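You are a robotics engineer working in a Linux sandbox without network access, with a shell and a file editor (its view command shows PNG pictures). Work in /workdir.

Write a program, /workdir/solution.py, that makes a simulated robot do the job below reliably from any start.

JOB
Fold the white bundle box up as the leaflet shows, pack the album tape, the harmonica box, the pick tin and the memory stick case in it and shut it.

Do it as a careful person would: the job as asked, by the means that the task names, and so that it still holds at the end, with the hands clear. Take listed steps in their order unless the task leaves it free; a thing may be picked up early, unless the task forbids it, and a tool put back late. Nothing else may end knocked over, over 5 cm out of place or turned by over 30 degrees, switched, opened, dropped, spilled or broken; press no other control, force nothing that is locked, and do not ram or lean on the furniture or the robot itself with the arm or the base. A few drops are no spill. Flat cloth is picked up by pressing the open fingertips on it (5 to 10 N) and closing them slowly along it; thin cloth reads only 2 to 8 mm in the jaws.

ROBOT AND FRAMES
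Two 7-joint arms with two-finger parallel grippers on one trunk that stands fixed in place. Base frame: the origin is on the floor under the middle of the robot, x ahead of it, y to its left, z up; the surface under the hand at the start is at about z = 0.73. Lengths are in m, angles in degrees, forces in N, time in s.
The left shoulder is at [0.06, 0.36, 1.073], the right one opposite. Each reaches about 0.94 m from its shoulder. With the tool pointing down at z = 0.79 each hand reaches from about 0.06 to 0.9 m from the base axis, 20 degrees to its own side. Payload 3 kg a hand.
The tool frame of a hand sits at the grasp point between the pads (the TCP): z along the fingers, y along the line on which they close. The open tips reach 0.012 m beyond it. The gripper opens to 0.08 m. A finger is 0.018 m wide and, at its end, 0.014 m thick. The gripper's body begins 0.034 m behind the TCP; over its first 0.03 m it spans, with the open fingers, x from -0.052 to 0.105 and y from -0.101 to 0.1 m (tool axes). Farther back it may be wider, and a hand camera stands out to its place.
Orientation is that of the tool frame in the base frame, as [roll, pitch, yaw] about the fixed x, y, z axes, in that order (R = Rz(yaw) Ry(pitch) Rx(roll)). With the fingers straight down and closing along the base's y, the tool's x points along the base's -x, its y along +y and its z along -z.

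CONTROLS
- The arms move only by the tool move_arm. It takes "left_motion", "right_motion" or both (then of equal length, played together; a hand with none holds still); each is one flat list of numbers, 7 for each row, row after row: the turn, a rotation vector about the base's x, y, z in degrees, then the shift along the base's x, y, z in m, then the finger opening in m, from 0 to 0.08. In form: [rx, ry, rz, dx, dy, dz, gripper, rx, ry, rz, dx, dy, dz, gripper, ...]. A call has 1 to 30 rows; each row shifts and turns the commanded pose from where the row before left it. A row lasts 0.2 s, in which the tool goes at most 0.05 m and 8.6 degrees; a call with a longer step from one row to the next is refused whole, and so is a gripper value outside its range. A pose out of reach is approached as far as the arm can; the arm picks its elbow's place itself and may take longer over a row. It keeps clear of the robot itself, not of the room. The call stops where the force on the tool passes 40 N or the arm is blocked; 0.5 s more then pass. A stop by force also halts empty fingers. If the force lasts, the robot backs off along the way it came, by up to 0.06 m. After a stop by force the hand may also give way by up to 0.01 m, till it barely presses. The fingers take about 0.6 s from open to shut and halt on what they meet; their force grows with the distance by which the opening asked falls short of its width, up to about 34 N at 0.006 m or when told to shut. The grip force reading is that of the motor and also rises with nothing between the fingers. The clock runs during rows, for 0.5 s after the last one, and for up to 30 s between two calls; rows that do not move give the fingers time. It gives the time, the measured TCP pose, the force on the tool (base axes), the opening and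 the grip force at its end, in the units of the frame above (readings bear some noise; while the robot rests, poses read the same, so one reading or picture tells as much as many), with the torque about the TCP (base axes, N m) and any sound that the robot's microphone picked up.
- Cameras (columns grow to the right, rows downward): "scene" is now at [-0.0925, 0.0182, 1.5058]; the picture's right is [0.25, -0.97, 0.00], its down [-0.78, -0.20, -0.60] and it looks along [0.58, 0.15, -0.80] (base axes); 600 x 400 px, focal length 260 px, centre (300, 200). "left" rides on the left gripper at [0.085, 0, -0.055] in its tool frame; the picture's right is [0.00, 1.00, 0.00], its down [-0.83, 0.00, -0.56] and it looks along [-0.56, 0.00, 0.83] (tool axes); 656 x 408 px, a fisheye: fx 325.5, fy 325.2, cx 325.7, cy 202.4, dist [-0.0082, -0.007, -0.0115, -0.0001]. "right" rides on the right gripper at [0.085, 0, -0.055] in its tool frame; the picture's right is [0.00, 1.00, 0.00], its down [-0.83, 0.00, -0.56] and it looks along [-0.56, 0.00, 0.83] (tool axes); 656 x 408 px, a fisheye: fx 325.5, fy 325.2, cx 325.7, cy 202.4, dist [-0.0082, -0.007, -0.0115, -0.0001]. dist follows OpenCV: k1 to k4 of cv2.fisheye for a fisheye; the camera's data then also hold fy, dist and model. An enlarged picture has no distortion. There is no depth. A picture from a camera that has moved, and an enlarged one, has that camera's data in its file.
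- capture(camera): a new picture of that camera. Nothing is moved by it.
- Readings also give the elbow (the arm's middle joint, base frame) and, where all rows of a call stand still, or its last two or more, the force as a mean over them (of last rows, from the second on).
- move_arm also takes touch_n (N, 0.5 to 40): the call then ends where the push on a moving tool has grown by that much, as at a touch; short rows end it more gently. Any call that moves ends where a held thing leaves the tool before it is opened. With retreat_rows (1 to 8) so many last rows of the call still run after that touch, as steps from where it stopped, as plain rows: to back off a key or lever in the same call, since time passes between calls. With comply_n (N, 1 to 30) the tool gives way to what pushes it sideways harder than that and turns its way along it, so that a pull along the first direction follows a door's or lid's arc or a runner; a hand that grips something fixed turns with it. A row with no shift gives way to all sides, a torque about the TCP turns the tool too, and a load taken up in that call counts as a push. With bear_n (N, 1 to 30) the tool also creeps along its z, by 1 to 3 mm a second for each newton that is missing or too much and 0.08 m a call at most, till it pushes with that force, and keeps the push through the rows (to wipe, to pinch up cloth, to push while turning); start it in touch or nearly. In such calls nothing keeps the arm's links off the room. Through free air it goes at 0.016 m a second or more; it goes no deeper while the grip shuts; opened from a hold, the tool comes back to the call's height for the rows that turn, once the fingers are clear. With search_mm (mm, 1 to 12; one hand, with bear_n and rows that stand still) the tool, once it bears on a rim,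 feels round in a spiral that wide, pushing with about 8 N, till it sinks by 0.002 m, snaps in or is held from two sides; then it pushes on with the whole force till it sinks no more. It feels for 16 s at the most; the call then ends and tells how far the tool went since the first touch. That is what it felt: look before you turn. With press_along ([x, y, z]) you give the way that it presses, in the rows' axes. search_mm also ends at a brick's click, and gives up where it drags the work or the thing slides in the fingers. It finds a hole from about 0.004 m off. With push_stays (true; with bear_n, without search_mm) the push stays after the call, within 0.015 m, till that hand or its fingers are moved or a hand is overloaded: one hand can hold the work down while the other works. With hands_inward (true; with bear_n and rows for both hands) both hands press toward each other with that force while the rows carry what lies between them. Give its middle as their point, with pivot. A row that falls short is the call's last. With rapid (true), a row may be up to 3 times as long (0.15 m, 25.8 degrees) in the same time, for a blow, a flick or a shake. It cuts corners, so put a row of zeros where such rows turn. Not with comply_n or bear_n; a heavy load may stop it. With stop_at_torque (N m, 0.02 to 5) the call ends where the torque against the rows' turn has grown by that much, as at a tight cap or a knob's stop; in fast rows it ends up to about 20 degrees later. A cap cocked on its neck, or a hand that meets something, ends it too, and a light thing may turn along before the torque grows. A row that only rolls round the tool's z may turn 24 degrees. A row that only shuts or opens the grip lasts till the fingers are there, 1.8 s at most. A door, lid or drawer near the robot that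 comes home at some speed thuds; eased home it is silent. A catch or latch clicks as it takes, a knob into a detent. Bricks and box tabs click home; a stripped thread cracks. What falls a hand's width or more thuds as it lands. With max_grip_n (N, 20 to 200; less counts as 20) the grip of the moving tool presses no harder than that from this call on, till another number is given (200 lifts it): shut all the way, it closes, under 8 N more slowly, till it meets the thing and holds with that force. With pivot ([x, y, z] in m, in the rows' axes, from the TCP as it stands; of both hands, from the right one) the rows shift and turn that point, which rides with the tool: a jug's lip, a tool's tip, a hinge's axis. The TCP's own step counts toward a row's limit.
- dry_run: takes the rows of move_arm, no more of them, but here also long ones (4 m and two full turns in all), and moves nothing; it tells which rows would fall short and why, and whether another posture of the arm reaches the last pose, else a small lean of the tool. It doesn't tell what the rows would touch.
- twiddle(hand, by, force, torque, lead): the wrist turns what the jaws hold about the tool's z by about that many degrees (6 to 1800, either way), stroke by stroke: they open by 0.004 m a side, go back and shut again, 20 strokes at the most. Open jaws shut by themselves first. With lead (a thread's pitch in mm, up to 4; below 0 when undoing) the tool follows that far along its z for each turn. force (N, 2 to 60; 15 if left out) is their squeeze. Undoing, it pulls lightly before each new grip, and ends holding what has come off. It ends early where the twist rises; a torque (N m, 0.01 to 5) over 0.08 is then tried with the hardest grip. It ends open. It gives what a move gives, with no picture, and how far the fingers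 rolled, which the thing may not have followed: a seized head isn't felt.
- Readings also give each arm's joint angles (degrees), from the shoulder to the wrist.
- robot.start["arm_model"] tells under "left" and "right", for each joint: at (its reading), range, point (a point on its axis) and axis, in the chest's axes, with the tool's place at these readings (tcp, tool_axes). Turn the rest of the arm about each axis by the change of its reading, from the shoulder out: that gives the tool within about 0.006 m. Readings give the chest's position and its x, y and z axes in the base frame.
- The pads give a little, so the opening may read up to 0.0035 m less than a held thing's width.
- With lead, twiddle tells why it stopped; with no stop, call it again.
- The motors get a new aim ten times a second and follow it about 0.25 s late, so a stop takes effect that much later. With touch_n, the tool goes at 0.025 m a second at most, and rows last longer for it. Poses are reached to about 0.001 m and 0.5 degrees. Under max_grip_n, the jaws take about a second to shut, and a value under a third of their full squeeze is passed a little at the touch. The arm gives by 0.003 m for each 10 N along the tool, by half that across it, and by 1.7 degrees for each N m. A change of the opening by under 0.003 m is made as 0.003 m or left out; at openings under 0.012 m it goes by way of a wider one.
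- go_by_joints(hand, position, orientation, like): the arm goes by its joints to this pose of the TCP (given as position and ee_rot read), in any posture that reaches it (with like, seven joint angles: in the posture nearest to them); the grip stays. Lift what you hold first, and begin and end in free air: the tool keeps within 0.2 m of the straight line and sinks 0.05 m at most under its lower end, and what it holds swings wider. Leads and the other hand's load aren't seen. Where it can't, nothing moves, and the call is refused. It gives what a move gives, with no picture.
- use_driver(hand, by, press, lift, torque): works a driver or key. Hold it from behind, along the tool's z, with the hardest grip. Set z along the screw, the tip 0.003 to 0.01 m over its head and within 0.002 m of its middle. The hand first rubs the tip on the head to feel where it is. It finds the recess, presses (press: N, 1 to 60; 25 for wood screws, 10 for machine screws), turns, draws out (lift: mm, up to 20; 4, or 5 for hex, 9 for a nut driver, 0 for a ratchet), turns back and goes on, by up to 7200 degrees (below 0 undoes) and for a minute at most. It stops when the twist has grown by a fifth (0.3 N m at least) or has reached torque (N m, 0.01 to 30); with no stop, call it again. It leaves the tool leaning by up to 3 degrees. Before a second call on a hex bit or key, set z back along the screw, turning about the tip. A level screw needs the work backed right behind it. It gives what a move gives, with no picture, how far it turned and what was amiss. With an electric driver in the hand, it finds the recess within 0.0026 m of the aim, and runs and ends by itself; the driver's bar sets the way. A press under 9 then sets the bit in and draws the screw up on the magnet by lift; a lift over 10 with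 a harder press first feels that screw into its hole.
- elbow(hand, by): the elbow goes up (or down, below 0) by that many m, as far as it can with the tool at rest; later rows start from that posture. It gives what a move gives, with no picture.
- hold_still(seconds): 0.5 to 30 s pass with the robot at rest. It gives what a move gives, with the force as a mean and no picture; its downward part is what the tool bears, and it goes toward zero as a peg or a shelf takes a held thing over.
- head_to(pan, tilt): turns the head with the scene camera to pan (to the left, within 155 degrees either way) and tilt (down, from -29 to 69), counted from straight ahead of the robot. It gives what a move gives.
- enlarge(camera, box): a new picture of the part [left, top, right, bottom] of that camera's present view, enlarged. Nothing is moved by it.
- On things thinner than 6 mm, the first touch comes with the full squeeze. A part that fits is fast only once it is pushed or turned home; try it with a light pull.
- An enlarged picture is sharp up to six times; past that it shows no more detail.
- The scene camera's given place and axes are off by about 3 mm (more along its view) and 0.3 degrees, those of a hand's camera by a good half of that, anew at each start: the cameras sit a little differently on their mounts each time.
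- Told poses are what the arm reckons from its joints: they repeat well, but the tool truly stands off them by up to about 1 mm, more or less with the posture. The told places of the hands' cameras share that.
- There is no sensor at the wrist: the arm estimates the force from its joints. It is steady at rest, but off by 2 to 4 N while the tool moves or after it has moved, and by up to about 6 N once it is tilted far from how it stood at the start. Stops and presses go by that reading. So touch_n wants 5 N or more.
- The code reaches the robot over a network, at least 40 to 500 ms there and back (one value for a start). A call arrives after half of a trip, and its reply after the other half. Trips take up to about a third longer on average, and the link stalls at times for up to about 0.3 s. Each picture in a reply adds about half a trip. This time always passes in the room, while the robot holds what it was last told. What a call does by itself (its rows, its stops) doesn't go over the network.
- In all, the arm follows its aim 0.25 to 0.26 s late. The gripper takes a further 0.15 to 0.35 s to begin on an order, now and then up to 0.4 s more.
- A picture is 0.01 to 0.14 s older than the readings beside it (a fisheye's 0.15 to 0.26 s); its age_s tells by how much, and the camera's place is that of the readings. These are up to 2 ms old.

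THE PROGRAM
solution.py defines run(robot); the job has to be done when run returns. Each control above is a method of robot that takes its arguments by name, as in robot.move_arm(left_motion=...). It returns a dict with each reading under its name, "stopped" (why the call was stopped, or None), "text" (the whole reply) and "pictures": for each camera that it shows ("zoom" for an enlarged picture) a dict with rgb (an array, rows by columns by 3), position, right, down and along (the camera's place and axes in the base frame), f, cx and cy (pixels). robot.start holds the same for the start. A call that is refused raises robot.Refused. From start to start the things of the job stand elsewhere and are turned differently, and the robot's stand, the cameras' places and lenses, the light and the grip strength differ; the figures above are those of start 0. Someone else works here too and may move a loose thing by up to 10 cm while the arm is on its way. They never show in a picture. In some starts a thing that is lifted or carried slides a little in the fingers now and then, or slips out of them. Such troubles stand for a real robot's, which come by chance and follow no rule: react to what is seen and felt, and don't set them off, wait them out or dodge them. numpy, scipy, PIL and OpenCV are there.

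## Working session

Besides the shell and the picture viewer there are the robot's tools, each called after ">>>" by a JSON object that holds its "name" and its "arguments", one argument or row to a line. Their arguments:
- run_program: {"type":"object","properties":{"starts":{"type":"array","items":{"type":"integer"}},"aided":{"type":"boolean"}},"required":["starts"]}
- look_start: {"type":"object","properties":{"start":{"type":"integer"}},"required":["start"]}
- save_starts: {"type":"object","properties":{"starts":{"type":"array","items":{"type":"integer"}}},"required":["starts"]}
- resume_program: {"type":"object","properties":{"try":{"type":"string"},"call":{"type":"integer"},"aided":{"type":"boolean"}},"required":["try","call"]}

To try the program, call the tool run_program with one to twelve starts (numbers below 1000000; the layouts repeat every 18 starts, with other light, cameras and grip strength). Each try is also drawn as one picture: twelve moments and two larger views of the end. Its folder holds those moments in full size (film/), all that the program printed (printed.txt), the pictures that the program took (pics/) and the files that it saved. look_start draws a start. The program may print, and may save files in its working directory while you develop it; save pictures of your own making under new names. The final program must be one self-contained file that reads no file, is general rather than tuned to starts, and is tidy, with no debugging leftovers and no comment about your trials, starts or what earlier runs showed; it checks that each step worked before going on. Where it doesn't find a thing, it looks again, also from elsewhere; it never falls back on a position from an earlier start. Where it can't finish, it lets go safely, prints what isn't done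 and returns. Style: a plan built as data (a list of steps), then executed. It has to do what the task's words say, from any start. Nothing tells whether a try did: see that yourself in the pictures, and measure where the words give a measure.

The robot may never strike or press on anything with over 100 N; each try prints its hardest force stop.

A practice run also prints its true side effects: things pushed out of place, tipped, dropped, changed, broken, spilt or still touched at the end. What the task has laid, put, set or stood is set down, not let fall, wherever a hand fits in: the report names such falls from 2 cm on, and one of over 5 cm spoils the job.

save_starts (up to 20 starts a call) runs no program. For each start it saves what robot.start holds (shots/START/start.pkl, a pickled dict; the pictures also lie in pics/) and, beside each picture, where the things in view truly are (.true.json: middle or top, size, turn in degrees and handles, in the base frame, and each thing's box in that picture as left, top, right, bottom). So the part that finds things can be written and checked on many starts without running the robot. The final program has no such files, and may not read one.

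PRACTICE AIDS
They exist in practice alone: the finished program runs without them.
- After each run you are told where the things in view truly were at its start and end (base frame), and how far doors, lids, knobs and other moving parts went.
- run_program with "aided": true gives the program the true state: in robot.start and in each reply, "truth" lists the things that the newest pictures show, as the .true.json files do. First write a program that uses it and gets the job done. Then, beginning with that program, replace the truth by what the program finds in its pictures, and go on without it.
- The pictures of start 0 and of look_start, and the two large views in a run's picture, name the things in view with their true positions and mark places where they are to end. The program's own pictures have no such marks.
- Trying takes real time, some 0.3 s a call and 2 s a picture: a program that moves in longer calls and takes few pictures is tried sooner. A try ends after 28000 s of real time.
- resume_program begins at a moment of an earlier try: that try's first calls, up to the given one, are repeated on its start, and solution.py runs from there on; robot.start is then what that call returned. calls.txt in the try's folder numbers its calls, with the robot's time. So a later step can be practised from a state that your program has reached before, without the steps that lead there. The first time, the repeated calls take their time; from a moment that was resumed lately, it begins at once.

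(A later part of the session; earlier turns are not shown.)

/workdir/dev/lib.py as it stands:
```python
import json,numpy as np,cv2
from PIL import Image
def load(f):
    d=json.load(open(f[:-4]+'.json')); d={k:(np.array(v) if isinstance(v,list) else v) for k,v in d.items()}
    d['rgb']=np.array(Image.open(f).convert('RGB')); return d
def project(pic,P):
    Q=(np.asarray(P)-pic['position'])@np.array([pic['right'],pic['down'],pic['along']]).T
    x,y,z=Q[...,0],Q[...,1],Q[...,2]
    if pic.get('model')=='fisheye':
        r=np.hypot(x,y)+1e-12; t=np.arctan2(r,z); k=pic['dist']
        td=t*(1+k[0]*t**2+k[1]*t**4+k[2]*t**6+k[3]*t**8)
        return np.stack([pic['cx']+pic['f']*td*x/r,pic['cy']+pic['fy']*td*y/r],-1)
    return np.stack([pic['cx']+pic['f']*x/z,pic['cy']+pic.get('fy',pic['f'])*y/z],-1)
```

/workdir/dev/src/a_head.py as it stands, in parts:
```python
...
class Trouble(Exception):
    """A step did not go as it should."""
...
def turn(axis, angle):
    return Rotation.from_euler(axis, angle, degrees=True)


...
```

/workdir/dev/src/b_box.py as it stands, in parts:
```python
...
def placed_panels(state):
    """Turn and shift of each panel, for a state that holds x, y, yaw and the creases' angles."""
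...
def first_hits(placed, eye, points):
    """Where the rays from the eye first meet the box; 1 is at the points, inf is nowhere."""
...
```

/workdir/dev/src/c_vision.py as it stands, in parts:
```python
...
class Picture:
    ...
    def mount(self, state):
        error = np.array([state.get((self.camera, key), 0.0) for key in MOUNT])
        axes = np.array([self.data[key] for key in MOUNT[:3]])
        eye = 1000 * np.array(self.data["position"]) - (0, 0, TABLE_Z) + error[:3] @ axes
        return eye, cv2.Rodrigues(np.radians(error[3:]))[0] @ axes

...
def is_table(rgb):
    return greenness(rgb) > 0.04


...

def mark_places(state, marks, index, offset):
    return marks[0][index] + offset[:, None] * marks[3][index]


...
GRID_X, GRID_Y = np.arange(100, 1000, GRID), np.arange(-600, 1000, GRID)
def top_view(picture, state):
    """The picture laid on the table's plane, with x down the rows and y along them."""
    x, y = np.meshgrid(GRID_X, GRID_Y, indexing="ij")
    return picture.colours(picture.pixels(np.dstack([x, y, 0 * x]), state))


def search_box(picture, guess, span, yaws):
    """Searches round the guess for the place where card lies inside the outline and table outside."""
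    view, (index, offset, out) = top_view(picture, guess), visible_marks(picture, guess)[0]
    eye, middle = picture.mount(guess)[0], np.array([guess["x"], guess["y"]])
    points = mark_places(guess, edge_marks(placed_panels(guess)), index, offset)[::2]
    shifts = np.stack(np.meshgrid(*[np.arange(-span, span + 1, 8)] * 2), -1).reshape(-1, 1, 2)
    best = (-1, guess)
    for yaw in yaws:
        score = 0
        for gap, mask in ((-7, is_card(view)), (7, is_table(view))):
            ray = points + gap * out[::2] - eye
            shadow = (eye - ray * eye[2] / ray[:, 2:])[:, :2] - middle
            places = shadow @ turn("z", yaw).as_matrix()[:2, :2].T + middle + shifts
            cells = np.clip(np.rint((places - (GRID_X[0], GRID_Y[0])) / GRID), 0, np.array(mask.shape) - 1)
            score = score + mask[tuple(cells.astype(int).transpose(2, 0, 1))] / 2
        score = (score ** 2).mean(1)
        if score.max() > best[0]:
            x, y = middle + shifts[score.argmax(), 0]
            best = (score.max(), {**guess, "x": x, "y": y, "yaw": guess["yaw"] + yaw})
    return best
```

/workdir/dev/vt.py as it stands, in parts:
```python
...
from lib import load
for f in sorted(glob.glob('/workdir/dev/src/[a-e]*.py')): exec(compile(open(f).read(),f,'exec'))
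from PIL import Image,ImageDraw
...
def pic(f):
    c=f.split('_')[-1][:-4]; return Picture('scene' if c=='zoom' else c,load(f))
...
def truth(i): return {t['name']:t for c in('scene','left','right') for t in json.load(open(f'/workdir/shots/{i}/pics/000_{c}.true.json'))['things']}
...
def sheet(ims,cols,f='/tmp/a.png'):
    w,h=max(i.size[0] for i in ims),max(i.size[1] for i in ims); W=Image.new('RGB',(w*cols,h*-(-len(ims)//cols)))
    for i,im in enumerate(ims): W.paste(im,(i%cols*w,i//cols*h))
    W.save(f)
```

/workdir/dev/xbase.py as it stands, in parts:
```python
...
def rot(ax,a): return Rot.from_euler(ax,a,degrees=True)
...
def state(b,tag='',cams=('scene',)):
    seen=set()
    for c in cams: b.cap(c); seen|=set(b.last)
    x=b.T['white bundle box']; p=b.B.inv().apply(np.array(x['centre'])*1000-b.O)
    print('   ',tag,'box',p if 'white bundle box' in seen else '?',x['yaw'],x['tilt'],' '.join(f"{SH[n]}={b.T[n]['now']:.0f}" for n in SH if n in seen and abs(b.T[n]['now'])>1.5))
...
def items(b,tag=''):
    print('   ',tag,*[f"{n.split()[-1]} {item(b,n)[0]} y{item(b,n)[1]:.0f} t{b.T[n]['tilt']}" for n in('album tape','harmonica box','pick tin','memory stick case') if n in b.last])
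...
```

View /tmp/a.png

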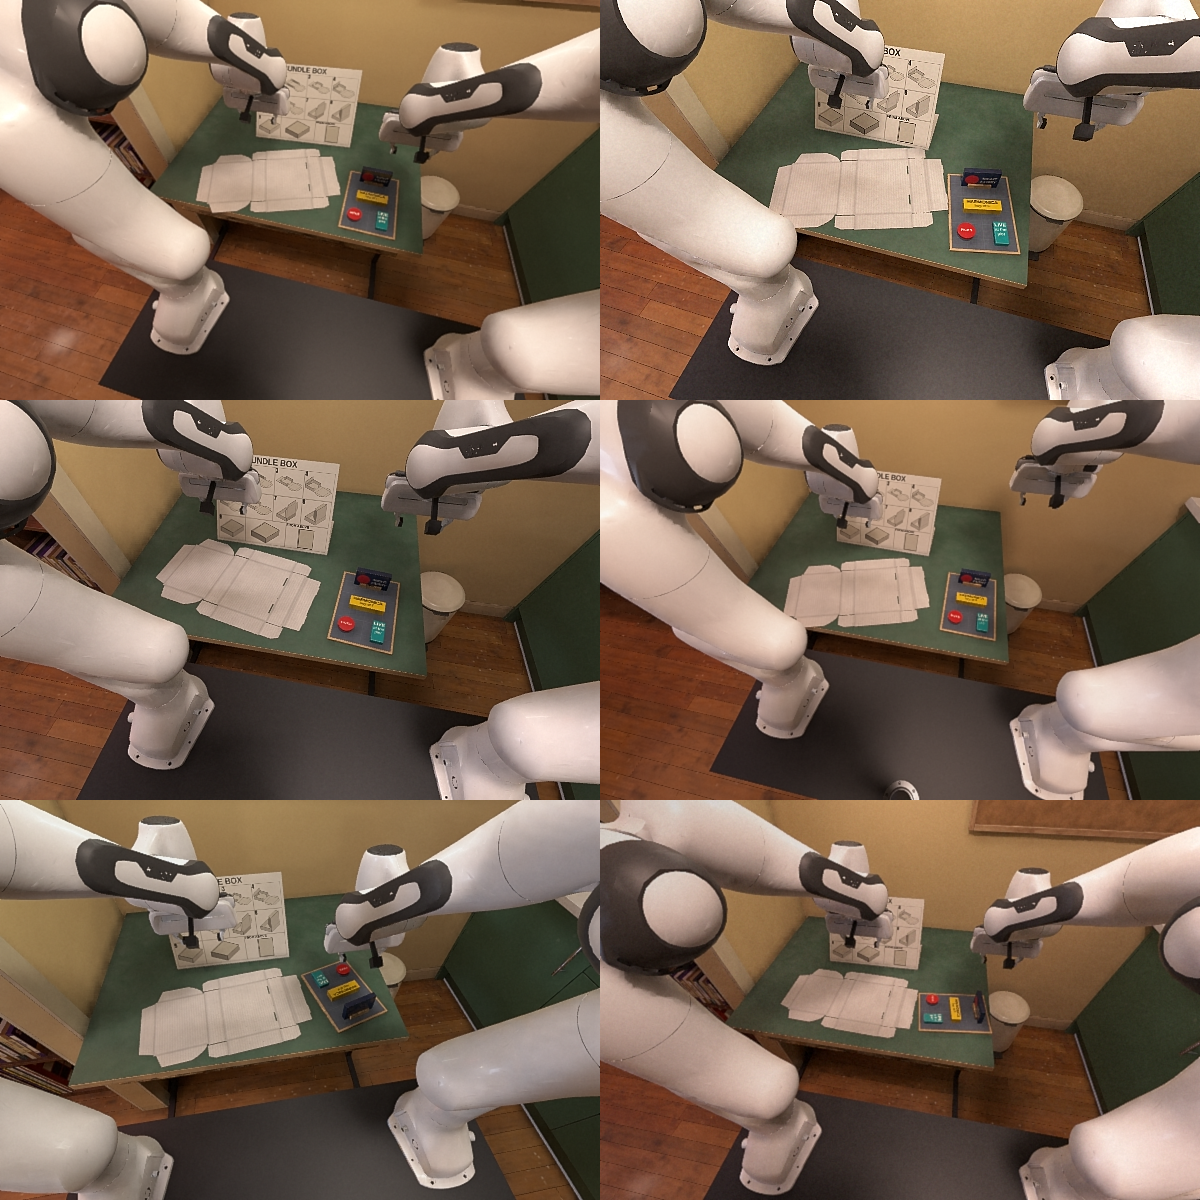

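```bash
cd /workdir; grep -h -E "SHORT|STOP|refused|Refused" runs/*/printed.txt | cut -c1-520 | sort | uniq | awk 'NR%2==1' | head -24; head -12 runs/077*/calls.txt | cut -c1-200; tail -3 runs/077*/calls.txt | cut -c1-200; cat runs/077*/printed.txt | cut -c1-200; python3 -c "
import pickle; s=pickle.load(open('/workdir/shots/0/start.pkl','rb')); print(s.keys()); print(s['text'][:300])"
```

```text
SHORT left 11.3 
SHORT left 43.7 right hand out of reach, approached as far as the arm can: row 8 (row 8: the arm is stretched; short by 0.003 m and 0.0 degrees)
SHORT left 78.4 left hand out of reach, approached as far as the arm can: row 5 (row 5: the arm would meet the robot's body; short by 0.026 m and 0.0 degrees)
SHORT right 13.3 
SHORT right 14.5 
SHORT right 18.5 
SHORT right 20.0 
SHORT right 24.0 
SHORT right 26.2 
SHORT right 28.7 
SHORT right 29.4 
SHORT right 30.9 right hand out of reach, approached as far as the arm can: row 2 (row 2: the arm is stretched; short by 0.005 m and 1.0 degrees)
SHORT right 38.8 
SHORT right 44.2 
SHORT right 50.5 right hand out of reach, approached as far as the arm can: row 8 (row 8: the arm is stretched; short by 0.003 m and 0.0 degrees)
STOP stopped in row 10 (left hand): the force on the tool passed its limit at 40 N (the reading
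STOP stopped in row 11 (left hand): the force on the tool passed its limit at 40 N (the reading
STOP stopped in row 20 (left hand): the force on the tool passed its limit at 46 N (the reading
STOP stopped in row 3 (left hand): the force on the tool passed its limit at 40 N (the readings are from after the stop); the commanded pose is now the measured one
STOP stopped in row 3 (right hand): the force on the tool passed its limit at 40 N (the reading
STOP stopped in row 3 (right hand): the force on the tool passed its limit at 46 N (the reading
STOP stopped in row 4 (right hand): the force on the tool passed its limit at 40 N (the reading
STOP stopped in row 4 (right hand): the force on the tool passed its limit at 46 N (the reading
1 2.9 s move_arm
2 5.2 s move_arm
3 7.3 s move_arm
4 9.3 s move_arm
5 9.5 s capture
6 9.8 s capture
7 16.0 s move_arm
8 17.9 s move_arm
9 20.0 s move_arm
10 22.0 s move_arm
11 26.1 s move_arm
12 26.3 s capture
376 564.0 s capture
377 564.3 s capture
378 564.6 s enlarge
grip t 498.9 l p[ -0.4 352.2  71.3] f[ 1.5  3.4 -0.6] g79.8 r p[-106.6  -49.9   44.3] f[-3.3 -2.7 14.6] g2.5  
up t 504.2 l p[  0.1  91.6 174.5] f[ 2.7  3.8 -1. ] g79.8 r p[-106.4  -49.7   44.1] f[-2.4  0.  12.1] g2.5  
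     box [0. 0. 1.] 5.0 0 ls=90 lbe=90 fw=90 wt=83 iw=96 bw=90 lid=18 lw=87 rw=92 flap=58
42 t 507.3 l p[  0.4  69.9 114.8] f[ 2.7  5.5 11.9] g80.0 r p[-106.3  -49.7   44. ] f[-1.9  0.2 10.5] g2.5  
     box [0. 0. 1.] 5.0 0 ls=90 lbe=90 rbe=90 fw=90 wt=83 iw=96 bw=90 lid=40 lw=86 rw=92
    off box [-0.1 -1.   1. ] 5.0 0 lbe=90 rbe=90 fw=90 wt=83 iw=96 bw=90 lid=40 lw=85 rw=92
clamp t 516.2 l p[ 0.7 62.7 70.6] f[2.9 2.1 2.9] g79.8 r p[   0.  -181.9   89.8] f[-0.9 -1.9  0.7] g59.6  
     box [-0.4 -5.   1. ] 5.0 0 lbe=90 rbe=90 fw=90 wt=83 iw=96 bw=90 lid=66 rw=92 flap=58
(-98, 72) t 521.0 l p[ 0.8 63.4 71.4] f[2.5 3.  3.8] g79.8 r p[   0.2 -109.8   81.5] f[-0.9 -3.   0.4] g59.6  
     box [-0.4 -5.   1. ] 5.0 0 rs=89 lfe=90 lbe=90 rbe=90 fw=90 wt=83 iw=96 bw=90 lid=66 lw=88 rw=92 flap=63
(-89, 65) t 523.0 l p[ 0.8 63.4 71.8] f[2.2 4.  4. ] g79.8 r p[   0.3 -101.    74.2] f[-0.7 -3.9 -0.8] g59.6  
     box [-0.4 -5.   1. ] 5.0 0 rs=89 lfe=90 lbe=90 rbe=90 fw=90 wt=83 iw=96 bw=90 lid=65 lw=88 rw=92 flap=79
(-78, 60) t 525.3 l p[ 1.1 63.1 72.1] f[1.4 5.  4.6] g79.8 r p[  0.2 -90.2  69.2] f[ 0.3 -4.7 -1.2] g59.8  
     box [ 0.6 -5.1  1. ] 5.0 0 rs=89 lfe=90 lbe=90 rbe=90 fw=90 wt=83 iw=96 bw=90 lid=65 lw=88 rw=92 flap=96
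(-64, 58) t 527.5 l p[ 1.1 62.9 71.6] f[3.2 4.3 4.8] g79.8 r p[  0.  -76.7  67.1] f[-1.7 -4.7 -1.4] g59.6  
     box [ 0.6 -5.1  1. ] 5.0 0 lfe=90 lbe=90 rbe=90 fw=90 wt=83 iw=96 bw=90 lid=66 lw=88 rw=92 flap=114
in t 531.2 l p[ 1.9 61.2 74.4] f[-1.3 15.9 19.5] g79.1 r p[  0.2 -80.2  64.5] f[ -1.1 -11.9  -7.6] g59.6  
     box [ 0.5 -6.1  1. ] 5.0 0 rs=89 lfe=90 lbe=90 rbe=90 fw=90 wt=83 iw=96 bw=90 lid=68 lw=88 rw=92 flap=114
back t 533.6 l p[ 1.  58.2 66.7] f[3.9 3.1 2.2] g79.8 r p[  -0.1 -111.7   71.7] f[-0.  -0.2  0. ] g59.6  
     box [ 0.3 -8.1  1. ] 5.0 0 ls=89 rs=89 lfe=90 lbe=90 fw=90 wt=83 iw=96 bw=88 lid=78 lw=88 rw=92 flap=94
shut t 538.1 l p[ 0.3 53.2 58.7] f[1.4 1.5 3.4] g79.8 r p[  -0.2 -111.9   71.8] f[-0.  -0.2 -0.2] g59.6  
     box [ 0.3 -8.1  1. ] 5.0 0 ls=90 rs=90 lfe=90 lbe=90 fw=90 wt=83 iw=96 bw=90 lid=92 lw=88 flap=88
stops so far: 1, the hardest at 42 N
    end box [ 0.3 -8.1  1. ] 5.0 0 ls=90 rs=90 lfe=90 lbe=90 fw=90 wt=83 iw=96 bw=90 lid=92 lw=88 flap=88
    later box [ 0.3 -8.1  1. ] 5.0 0 ls=90 rs=90 lfe=90 lbe=90 fw=90 wt=83 iw=96 bw=90 lid=92 lw=88 flap=88
dict_keys(['stopped', 'text', 't', 'left_position', 'left_ee_rot', 'left_force', 'left_moment', 'left_opening', 'left_finger_force', 'left_joint angles', 'left_elbow', 'right_position', 'right_ee_rot', 'right_force', 'right_moment', 'right_opening', 'right_finger_force', 'right_joint angles', 'right_elbow', 'chest position', 'chest axes', 'head pan, tilt', 'pictures', 'arm_model'])
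t: 0.0
left_position: [0.5597, 0.3184, 0.9939]
left_ee_rot: [180.0, 0.0, 180.0]
left_force: [0.0, 0.0, 0.0]
left_moment: [0.0, 0.0, 0.0]
left_opening: 0.08
left_finger_force: 0.2
left_joint angles: [3.7, -2.2, 1.0, 133.5, 0.0, 48.7, 4.7]
left_elbow: [0.13, 0.354, 1.392]
right_position: [0.5191, -0.1
```

```bash
cd /workdir; python3 - <<'E'
exec(open('dev/vt.py').read())
S=pickle.load(open('/tmp/S.pkl','rb'))
ims=[]
for i in range(18):
    p=pic(f'/workdir/shots/{i}/pics/000_scene.png'); v=top_view(p,S[i])
    v=v[::-1,::-1][:, 20:380]
    ims.append(Image.fromarray(np.clip(v,0,255).astype('uint8')))
sheet(ims,4)
E
```

```text
(no output)
```

View /tmp/a.png

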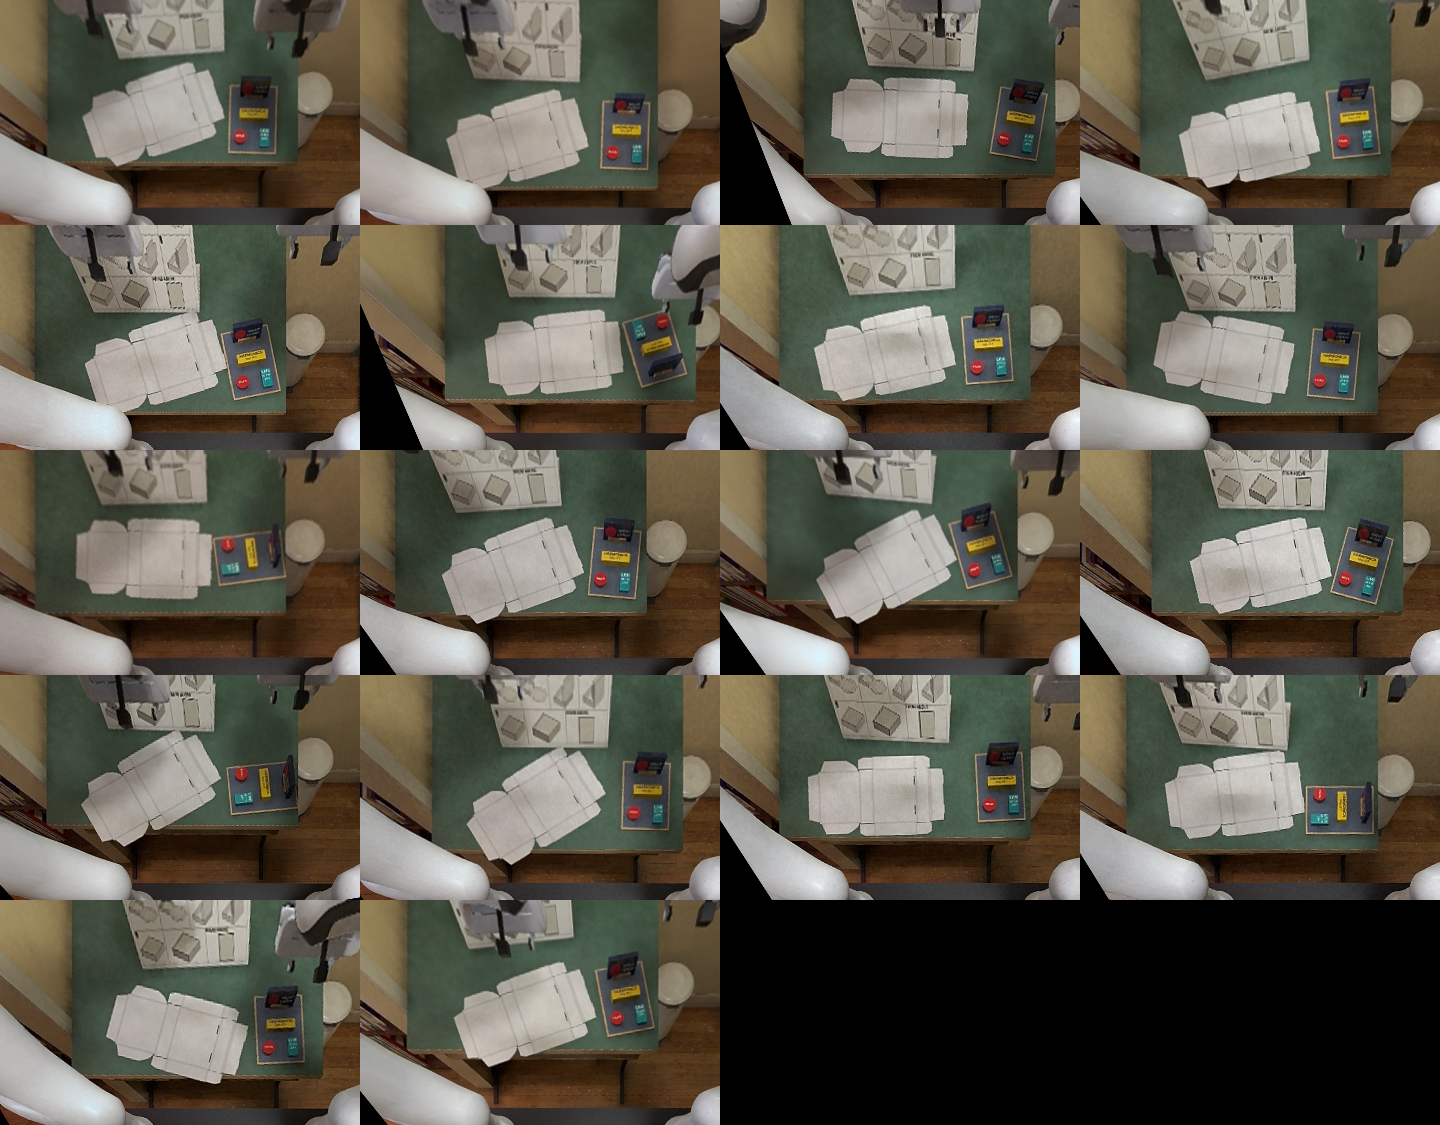

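```bash
cd /workdir; ls runs/076*/pics/*.png | tr '\n' ' '; python3 - <<'E'
exec(open('dev/vt.py').read())
fs=sorted(glob.glob('/workdir/runs/076*/pics/*right.png'))
print(fs)
ims=[Image.open(f).convert('RGB') for f in [fs[1],fs[2],fs[4],fs[-2]]]+[Image.open(f'/workdir/shots/{i}/pics/000_right.png').convert('RGB') for i in (0,8)]
sheet(ims,2)
E
```

```text
runs/076_start13/pics/319_left.png runs/076_start13/pics/320_scene.png runs/076_start13/pics/322_left.png runs/076_start13/pics/323_scene.png runs/076_start13/pics/325_left.png runs/076_start13/pics/326_scene.png runs/076_start13/pics/328_left.png runs/076_start13/pics/329_scene.png runs/076_start13/pics/331_left.png runs/076_start13/pics/332_scene.png runs/076_start13/pics/334_scene.png runs/076_start13/pics/336_right.png runs/076_start13/pics/337_scene.png runs/076_start13/pics/343_right.png runs/076_start13/pics/345_right.png runs/076_start13/pics/350_right.png runs/076_start13/pics/351_scene.png runs/076_start13/pics/359_right.png runs/076_start13/pics/360_scene.png runs/076_start13/pics/368_right.png runs/076_start13/pics/369_scene.png runs/076_start13/pics/377_right.png runs/076_start13/pics/378_scene.png runs/076_start13/pics/380_right.png runs/076_start13/pics/381_scene.png runs/076_start13/pics/382_scene.png runs/076_start13/pics/383_zoom.png ['/workdir/runs/076_start13/pics/336_right.png', '/workdir/runs/076_start13/pics/343_right.png', '/workdir/runs/076_start13/pics/345_right.png', '/workdir/runs/076_start13/pics/350_right.png', '/workdir/runs/076_start13/pics/359_right.png', '/workdir/runs/076_start13/pics/368_right.png', '/workdir/runs/076_start13/pics/377_right.png', '/workdir/runs/076_start13/pics/380_right.png']
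```

View /tmp/a.png

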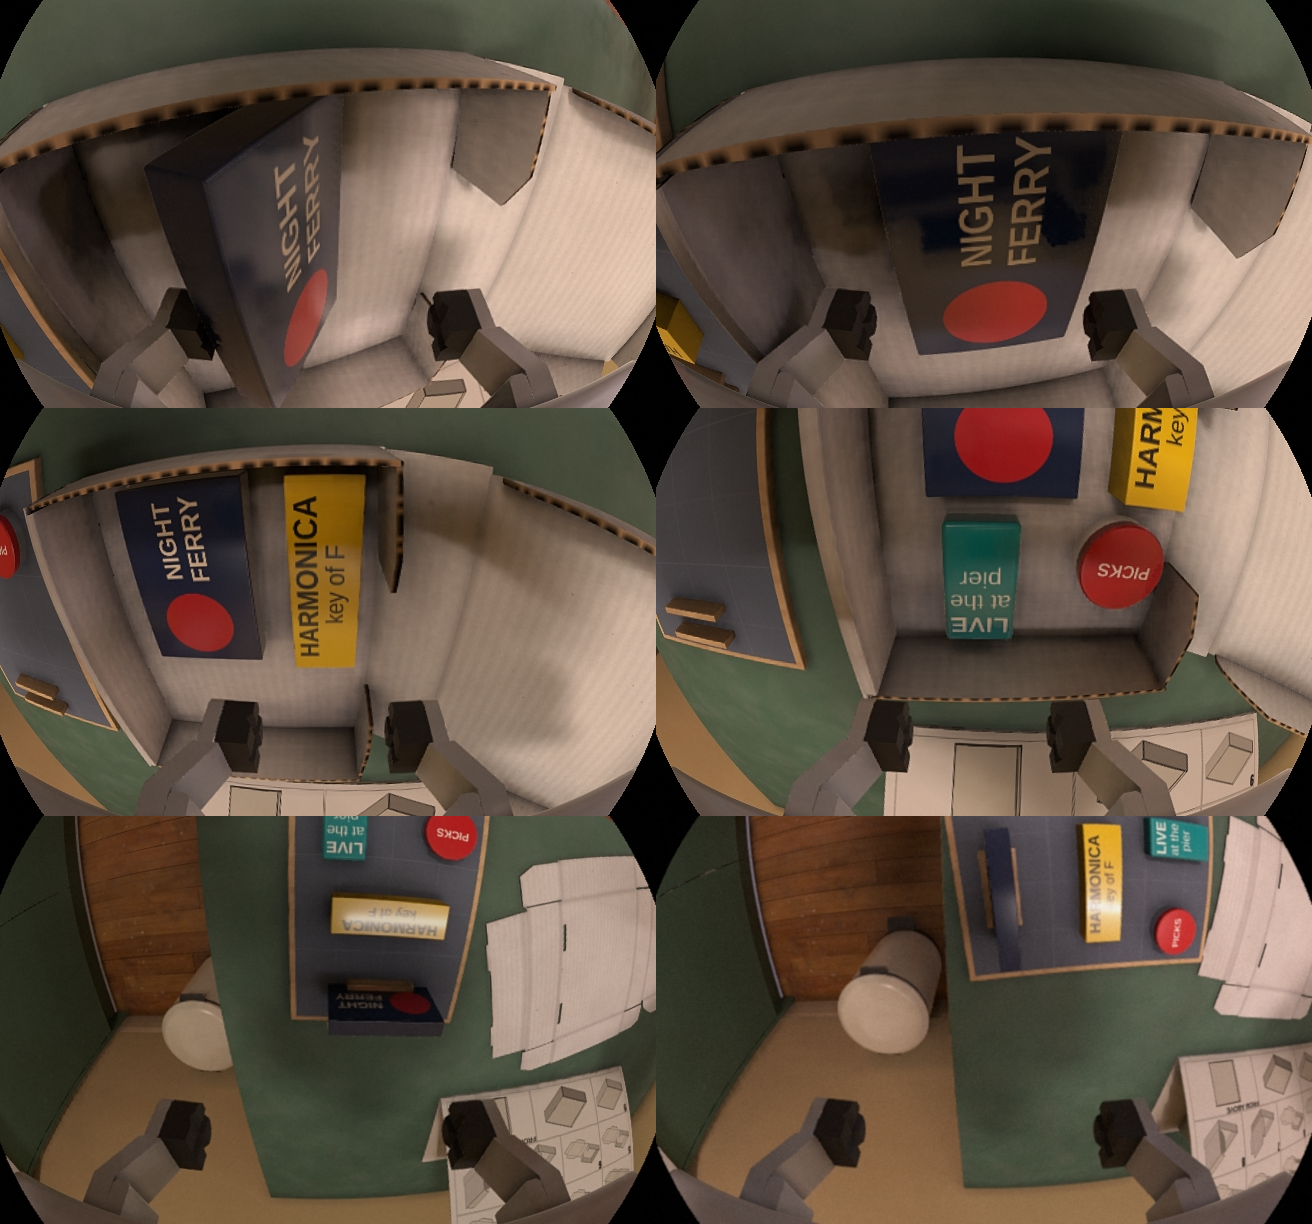

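```bash
cd /workdir; python3 - <<'E'
import re
p='dev/src/c_vision.py'; s=open(p).read()
s=s.replace("def mark_places(state, marks, index, offset)","def mark_places(marks, index, offset)").replace("mark_places(state, ","mark_places(").replace("mark_places(guess, ","mark_places(")
open(p,'w').write(s)
p='dev/vt.py'; s=open(p).read(); s=s.replace("mark_places(state,","mark_places(").replace("[a-e]*.py","[a-d]*.py"); open(p,'w').write(s)
E
cat > dev/src/d_table.py <<'E'


Table = namedtuple("Table", "edge left leaflet board")


def survey_table(picture, state):
    """Finds the free part of the table round the flat blank.

    Gives the x of the near edge, the y of the left end, the x of the leaflet's foot and the y
    at which the board of goods ends.
    """
    x, y = np.meshgrid(GRID_X, GRID_Y, indexing="ij")
    eye = picture.mount(state)[0]
    blank = np.isfinite(first_hits(placed_panels(state), eye, np.c_[x.ravel(), y.ravel(), 0 * x.ravel()]))
    blank = ndimage.binary_dilation(blank.reshape(x.shape), iterations=2)
    green = ndimage.binary_opening(is_table(top_view(picture, state)), iterations=2)
    labels = ndimage.label(green | blank)[0]
    top = green & (labels == labels[blank][0])
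    xs, ys = GRID_X[top.sum(1) > 25], GRID_Y[top.sum(0) > 15]
    if not len(xs) or not len(ys):
        raise Trouble("the table is not seen")
    taken = ndimage.binary_opening(~green & ~blank & (x > xs[0]) & (y > ys[0]), iterations=3)
    ahead = taken & (x > state["x"] + 100) & (abs(y - state["y"] - 50) < 150)
    leaflet = x[ahead].min(initial=GRID_X[-1])
    beside = taken & (x < leaflet - 20) & (y < state["y"] - 80)
    return Table(xs[0], ys[-1], leaflet, y[beside].max(initial=ys[0]))
E
cat > dev/src/f_arms.py <<'E'


# ---------------------------------------------------------------- the arms

HANDS = ("left", "right")
TIP = 12.5        # from the TCP to the fingertips
FINGER = 13.0     # thickness of a fingertip
RIM = 9.0         # half of its width

Pose = namedtuple("Pose", "point rot opening")
Place = namedtuple("Place", "x y yaw")


def hand_rot(camera, lean_u=0.0, lean_v=0.0):
    """Fingers down, the hand's camera toward that heading, the wrist leaning toward +u and +v."""
    return turn("y", lean_u) * turn("x", -lean_v) * turn("z", camera) * turn("x", 180)


def at(point, rot, opening, x=0.0, y=0.0, depth=0.0):
    """The pose that brings a spot of the fingers (tool x and y, depth behind the tips) to the point."""
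    return Pose(np.array(point, float) - rot.apply([x, y, TIP - depth]), rot, opening)


def low(point, rot, opening, x=0.0, y=0.0):
    """Like at(), but the point's height is that of the fingertips' lowest corner."""
    pose = at(point, rot, opening, x, y)
    up = rot.inv().apply([0, 0, 1])
    pose.point[2] = point[2] - TIP * up[2] + RIM * abs(up[0]) + (opening / 2 + FINGER) * abs(up[1])
    return pose


def to_table(pose, place):
    heading = turn("z", place.yaw)
    return Pose(heading.apply(pose.point) + (place.x, place.y, 0), heading * pose.rot, pose.opening)


def to_box(pose, place):
    back = turn("z", -place.yaw)
    return Pose(back.apply(pose.point - (place.x, place.y, 0)), back * pose.rot, pose.opening)


def difference(start, goal):
    """The turn (a rotation vector) and the shift from one pose to another."""
    return (goal.rot * start.rot.inv()).as_rotvec(degrees=True), goal.point - start.point


def between(start, goal, row, rows):
    """The pose after so many rows. The opening changes in steps that the gripper can follow."""
    spin, shift = difference(start, goal)
    change = goal.opening - start.opening
    steps = np.clip(abs(change) // 4, 1, rows)
    return Pose(start.point + shift * row / rows, Rotation.from_rotvec(spin * row / rows, degrees=True) * start.rot,
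                start.opening + change * np.ceil(row * steps / rows) / steps)


class Arms:
    """Moves the hands through poses in the box's frame, which lies at self.place."""

    def __init__(self, robot):
        self.robot, self.reading, self.place = robot, robot.start, Place(0, 0, 0)
        self.told = {hand: self.measured(hand) for hand in HANDS}
        self.aims = dict(self.told)
        self.clicks = 0

    def measured(self, hand):
        return Pose(1000 * np.array(self.reading[f"{hand}_position"]) - (0, 0, TABLE_Z),
                    turn("xyz", self.reading[f"{hand}_ee_rot"]), 1000 * self.reading[f"{hand}_opening"])

    def pose(self, hand):
        return to_box(self.measured(hand), self.place)

    def aim(self, hand):
        return to_box(self.aims[hand], self.place)

    def force(self, hand):
        return turn("z", -self.place.yaw).apply(self.reading[f"{hand}_force"])

    def note(self, reply):
        self.reading = reply
        self.clicks += " ".join(re.findall(r"heard:.*", reply["text"])).count("click")

    def wait(self, seconds):
        self.note(self.robot.hold_still(seconds=seconds))

    def move(self, left=None, right=None, **manner):
        """Takes each hand to its pose, or through its list of poses, side by side."""
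        paths = {hand: [path] if isinstance(path, Pose) else path
                 for hand, path in zip(HANDS, (left, right)) if path is not None}
        self.follow({hand: [to_table(pose, self.place) for pose in path] for hand, path in paths.items()}, **manner)

    def slide(self, hands, goal):
        """Moves the box's frame to the goal, and these hands with it."""
        places = [Place(*place) for place in np.linspace(self.place, goal, 7)[1:]]
        self.follow({hand: [to_table(self.aim(hand), place) for place in places] for hand in hands},
                    step=9, spin=3, hold=1)
        self.place = goal

    def follow(self, paths, step=35, spin=8, hold=0, carrying=False):
        """Goes at most step mm and spin degrees a row, and then rests for hold rows."""
        rows, last = [], self.told
        for leg in range(max(map(len, paths.values()))):
            goal = {**self.aims, **{hand: path[min(leg, len(path) - 1)] for hand, path in paths.items()}}
            count = 1
            for hand in HANDS:
                angle, way = map(np.linalg.norm, difference(last[hand], goal[hand]))
                grip = abs(goal[hand].opening - last[hand].opening)
                count = max(count, int(np.ceil(max(way / step, angle / spin, grip / 22))))
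            rows += [{hand: between(last[hand], goal[hand], row + 1, count) for hand in HANDS}
                     for row in range(count)]
            last = goal
        self.aims = last
        try:
            self.play(rows + [last] * hold, carrying)
        except Trouble:
            self.aims.update({hand: self.told[hand] for hand in paths})
            raise

    def play(self, rows, carrying):
        """Sends the rows. Card that springs from between the fingers halts a call, but is no trouble."""
        halts = 0
        while rows:
            count = int(np.ceil(len(rows) / np.ceil(len(rows) / 30)))
            motions = {}
            for hand in HANDS:
                path = [self.told[hand]] + [row[hand] for row in rows[:count]]
                numbers = np.array([np.r_[np.concatenate(difference(a, b)), np.clip(b.opening, 0, 80)]
                                    for a, b in zip(path, path[1:])])
                motions[f"{hand}_motion"] = (numbers / (1, 1, 1, 1000, 1000, 1000, 1000)).ravel().tolist()
            self.note(self.robot.move_arm(**motions))
            stop = self.reading["stopped"]
            if not stop:
                self.told, rows = dict(rows[count - 1]), rows[count:]
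                self.check_reach()
                continue
            row = min(count, int((re.search(r"row (\d+)", stop) or (0, count))[1])) - 1
            self.told = {hand: self.measured(hand)._replace(opening=rows[row][hand].opening) for hand in HANDS}
            halts += 1
            if "left the tool" not in stop or carrying or halts > 8:
                raise Trouble(stop.split(" (the readings")[0])
            rows = rows[row:]
            rows[:1] = [{hand: between(self.told[hand], rows[0][hand], k, 2) for hand in HANDS} for k in (1, 2)]

    def check_reach(self):
        for hand in HANDS:
            measured = self.measured(hand)
            if np.linalg.norm(measured.point - self.told[hand].point) > 20:
                self.told[hand] = measured._replace(opening=self.told[hand].opening)
                raise Trouble(f"the {hand} hand fell short of its pose")

    def swing(self, hand, pose, elbow=0.0):
        """Goes to a pose in free air by the joints, so that the arm is unwound for what follows."""
        goal, sign = to_table(pose, self.place), -1 if hand == "left" else 1
        way = goal.point - (60, -360 * sign, 0)
        bearing = np.degrees(np.arctan2(way[1], way[0]))
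        camera = goal.rot.apply([-1, 0, 0])
        roll = bearing - np.degrees(np.arctan2(camera[1], camera[0]))
        like = [sign * (bearing + elbow), 20, -sign * elbow, 130, 0, 40, sign * roll]
        try:
            self.note(self.robot.go_by_joints(
                hand=hand, position=((goal.point + (0, 0, TABLE_Z)) / 1000).tolist(),
                orientation=goal.rot.as_euler("xyz", degrees=True).tolist(), like=[float(q) for q in like]))
            self.told[hand] = self.measured(hand)._replace(opening=self.told[hand].opening)
        except self.robot.Refused:
            pass
        self.follow({hand: [goal]})
E
python3 - <<'E'
exec(open('/workdir/dev/vt.py').read())
S=pickle.load(open('/tmp/S.pkl','rb'))
L={}
for i in range(18):
    p=pic(f'/workdir/shots/{i}/pics/000_scene.png'); t0=time.time(); t=survey_table(p,S[i]); T=truth(i)
    lf=T.get('box leaflet'); b=T.get('bundle goods board') or [v for k,v in T.items() if k.startswith('bundle goo')]
    print(i,np.array(t),'box',np.array([S[i][k] for k in('x','y','yaw')]),'leaf',lf and (lf['centre'],lf['yaw'],lf['size']),'depth',t.leaflet-t.edge,'width',t.left-t.board,round(time.time()-t0,2))
    L[i]=(tuple(t),[S[i][k] for k in('x','y','yaw')],T)
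pickle.dump(L,open('/workdir/dev/layouts.pkl','wb'))
print(T.keys())
E
grep -h "heard" runs/*/printed.txt | sort | uniq -c | cut -c1-160
```

```text
0 [356. 716. 752.  16.] box [559.  234.5  18.7] leaf None depth 396.0 width 700.0 0.32
1 [256. 656. 664. -40.] box [453.8 217.   16.1] leaf ([0.773, 0.246, 0.863], -92.0, [0.42, 0.193, 0.265]) depth 408.0 width 696.0 0.25
2 [ 308.  576.  716. -156.] box [524.8 123.7  -2.3] leaf ([0.817, 0.106, 0.863], -93.0, [0.42, 0.193, 0.265]) depth 408.0 width 732.0 0.25
3 [304. 668. 680. -64.] box [449.6 166.7  12.7] leaf ([0.81, 0.226, 0.863], -79.0, [0.42, 0.193, 0.265]) depth 376.0 width 732.0 0.24
4 [256. 700. 632.  40.] box [463.5 223.9  17.3] leaf ([0.741, 0.329, 0.863], -90.0, [0.42, 0.193, 0.265]) depth 376.0 width 660.0 0.26
5 [ 304.  568.  700. -124.] box [489.4  67.3   6.3] leaf None depth 396.0 width 692.0 0.24
6 [304. 676. 712. -44.] box [495.6 185.7  12.5] leaf ([0.824, 0.193, 0.863], -86.0, [0.42, 0.193, 0.265]) depth 408.0 width 720.0 0.28
7 [256. 724. 640.  12.] box [456.9 268.4 -10.7] leaf ([0.748, 0.262, 0.863], -91.0, [0.42, 0.193, 0.265]) depth 384.0 width 712.0 0.24
8 [360. 608. 748.  64.] box [561.2 266.8  -1.6] leaf None depth 388.0 width 544.0 0.26
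9 [356. 756. 744.   8.] box [534.6 237.3  19.9] leaf ([0.854, 0.328, 0.863], -86.0, [0.42, 0.193, 0.265]) depth 388.0 width 748.0 0.24
10 [404. 724. 780.   8.] box [559.3 187.5  27.3] leaf None depth 376.0 width 716.0 0.29
11 [356. 624. 752. -80.] box [546.2 122.9  13.2] leaf ([0.853, 0.147, 0.863], -91.0, [0.42, 0.193, 0.265]) depth 396.0 width 704.0 0.24
12 [404. 724. 756.  16.] box [575.1 251.8  29.9] leaf None depth 352.0 width 708.0 0.25
13 [ 304.  620.  692. -124.] box [507.2 152.4  31.5] leaf ([0.804, 0.138, 0.863], -90.0, [0.42, 0.193, 0.265]) depth 388.0 width 744.0 0.25
14 [ 352.  672.  728. -100.] box [513.4 217.8   1.8] leaf ([0.828, 0.206, 0.863], -93.0, [0.42, 0.193, 0.265]) depth 376.0 width 772.0 0.25
15 [304. 724. 692.  24.] box [522.2 224.2   7.5] leaf ([0.803, 0.289, 0.863], -94.0, [0.42, 0.193, 0.265]) depth 388.0 width 700.0 0.24
16 [304. 620. 712. -92.] box [443.4 137.8 -15.1] leaf ([0.827, 0.139, 0.863], -87.0, [0.42, 0.193, 0.265]) depth 408.0 width 712.0 0.27
17 [404. 720. 768. -20.] box [559.1 188.9  19.5] leaf None depth 364.0 width 740.0 0.28
dict_keys(['white bundle box', 'album tape', 'white bundle box inside', 'harmonica box', 'pick tin', 'memory stick case', 'white bundle box back wall', 'white bundle box left side', 'white bundle box front wall', 'white bundle box right side', 'white bundle box left back ear', 'white bundle box right back ear', 'white bundle box wall top', 'white bundle box left front ear', 'white bundle box lid', 'white bundle box right front ear'])
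      1 heard: click, click | stops so far: 1, the hardest at 42 N
```

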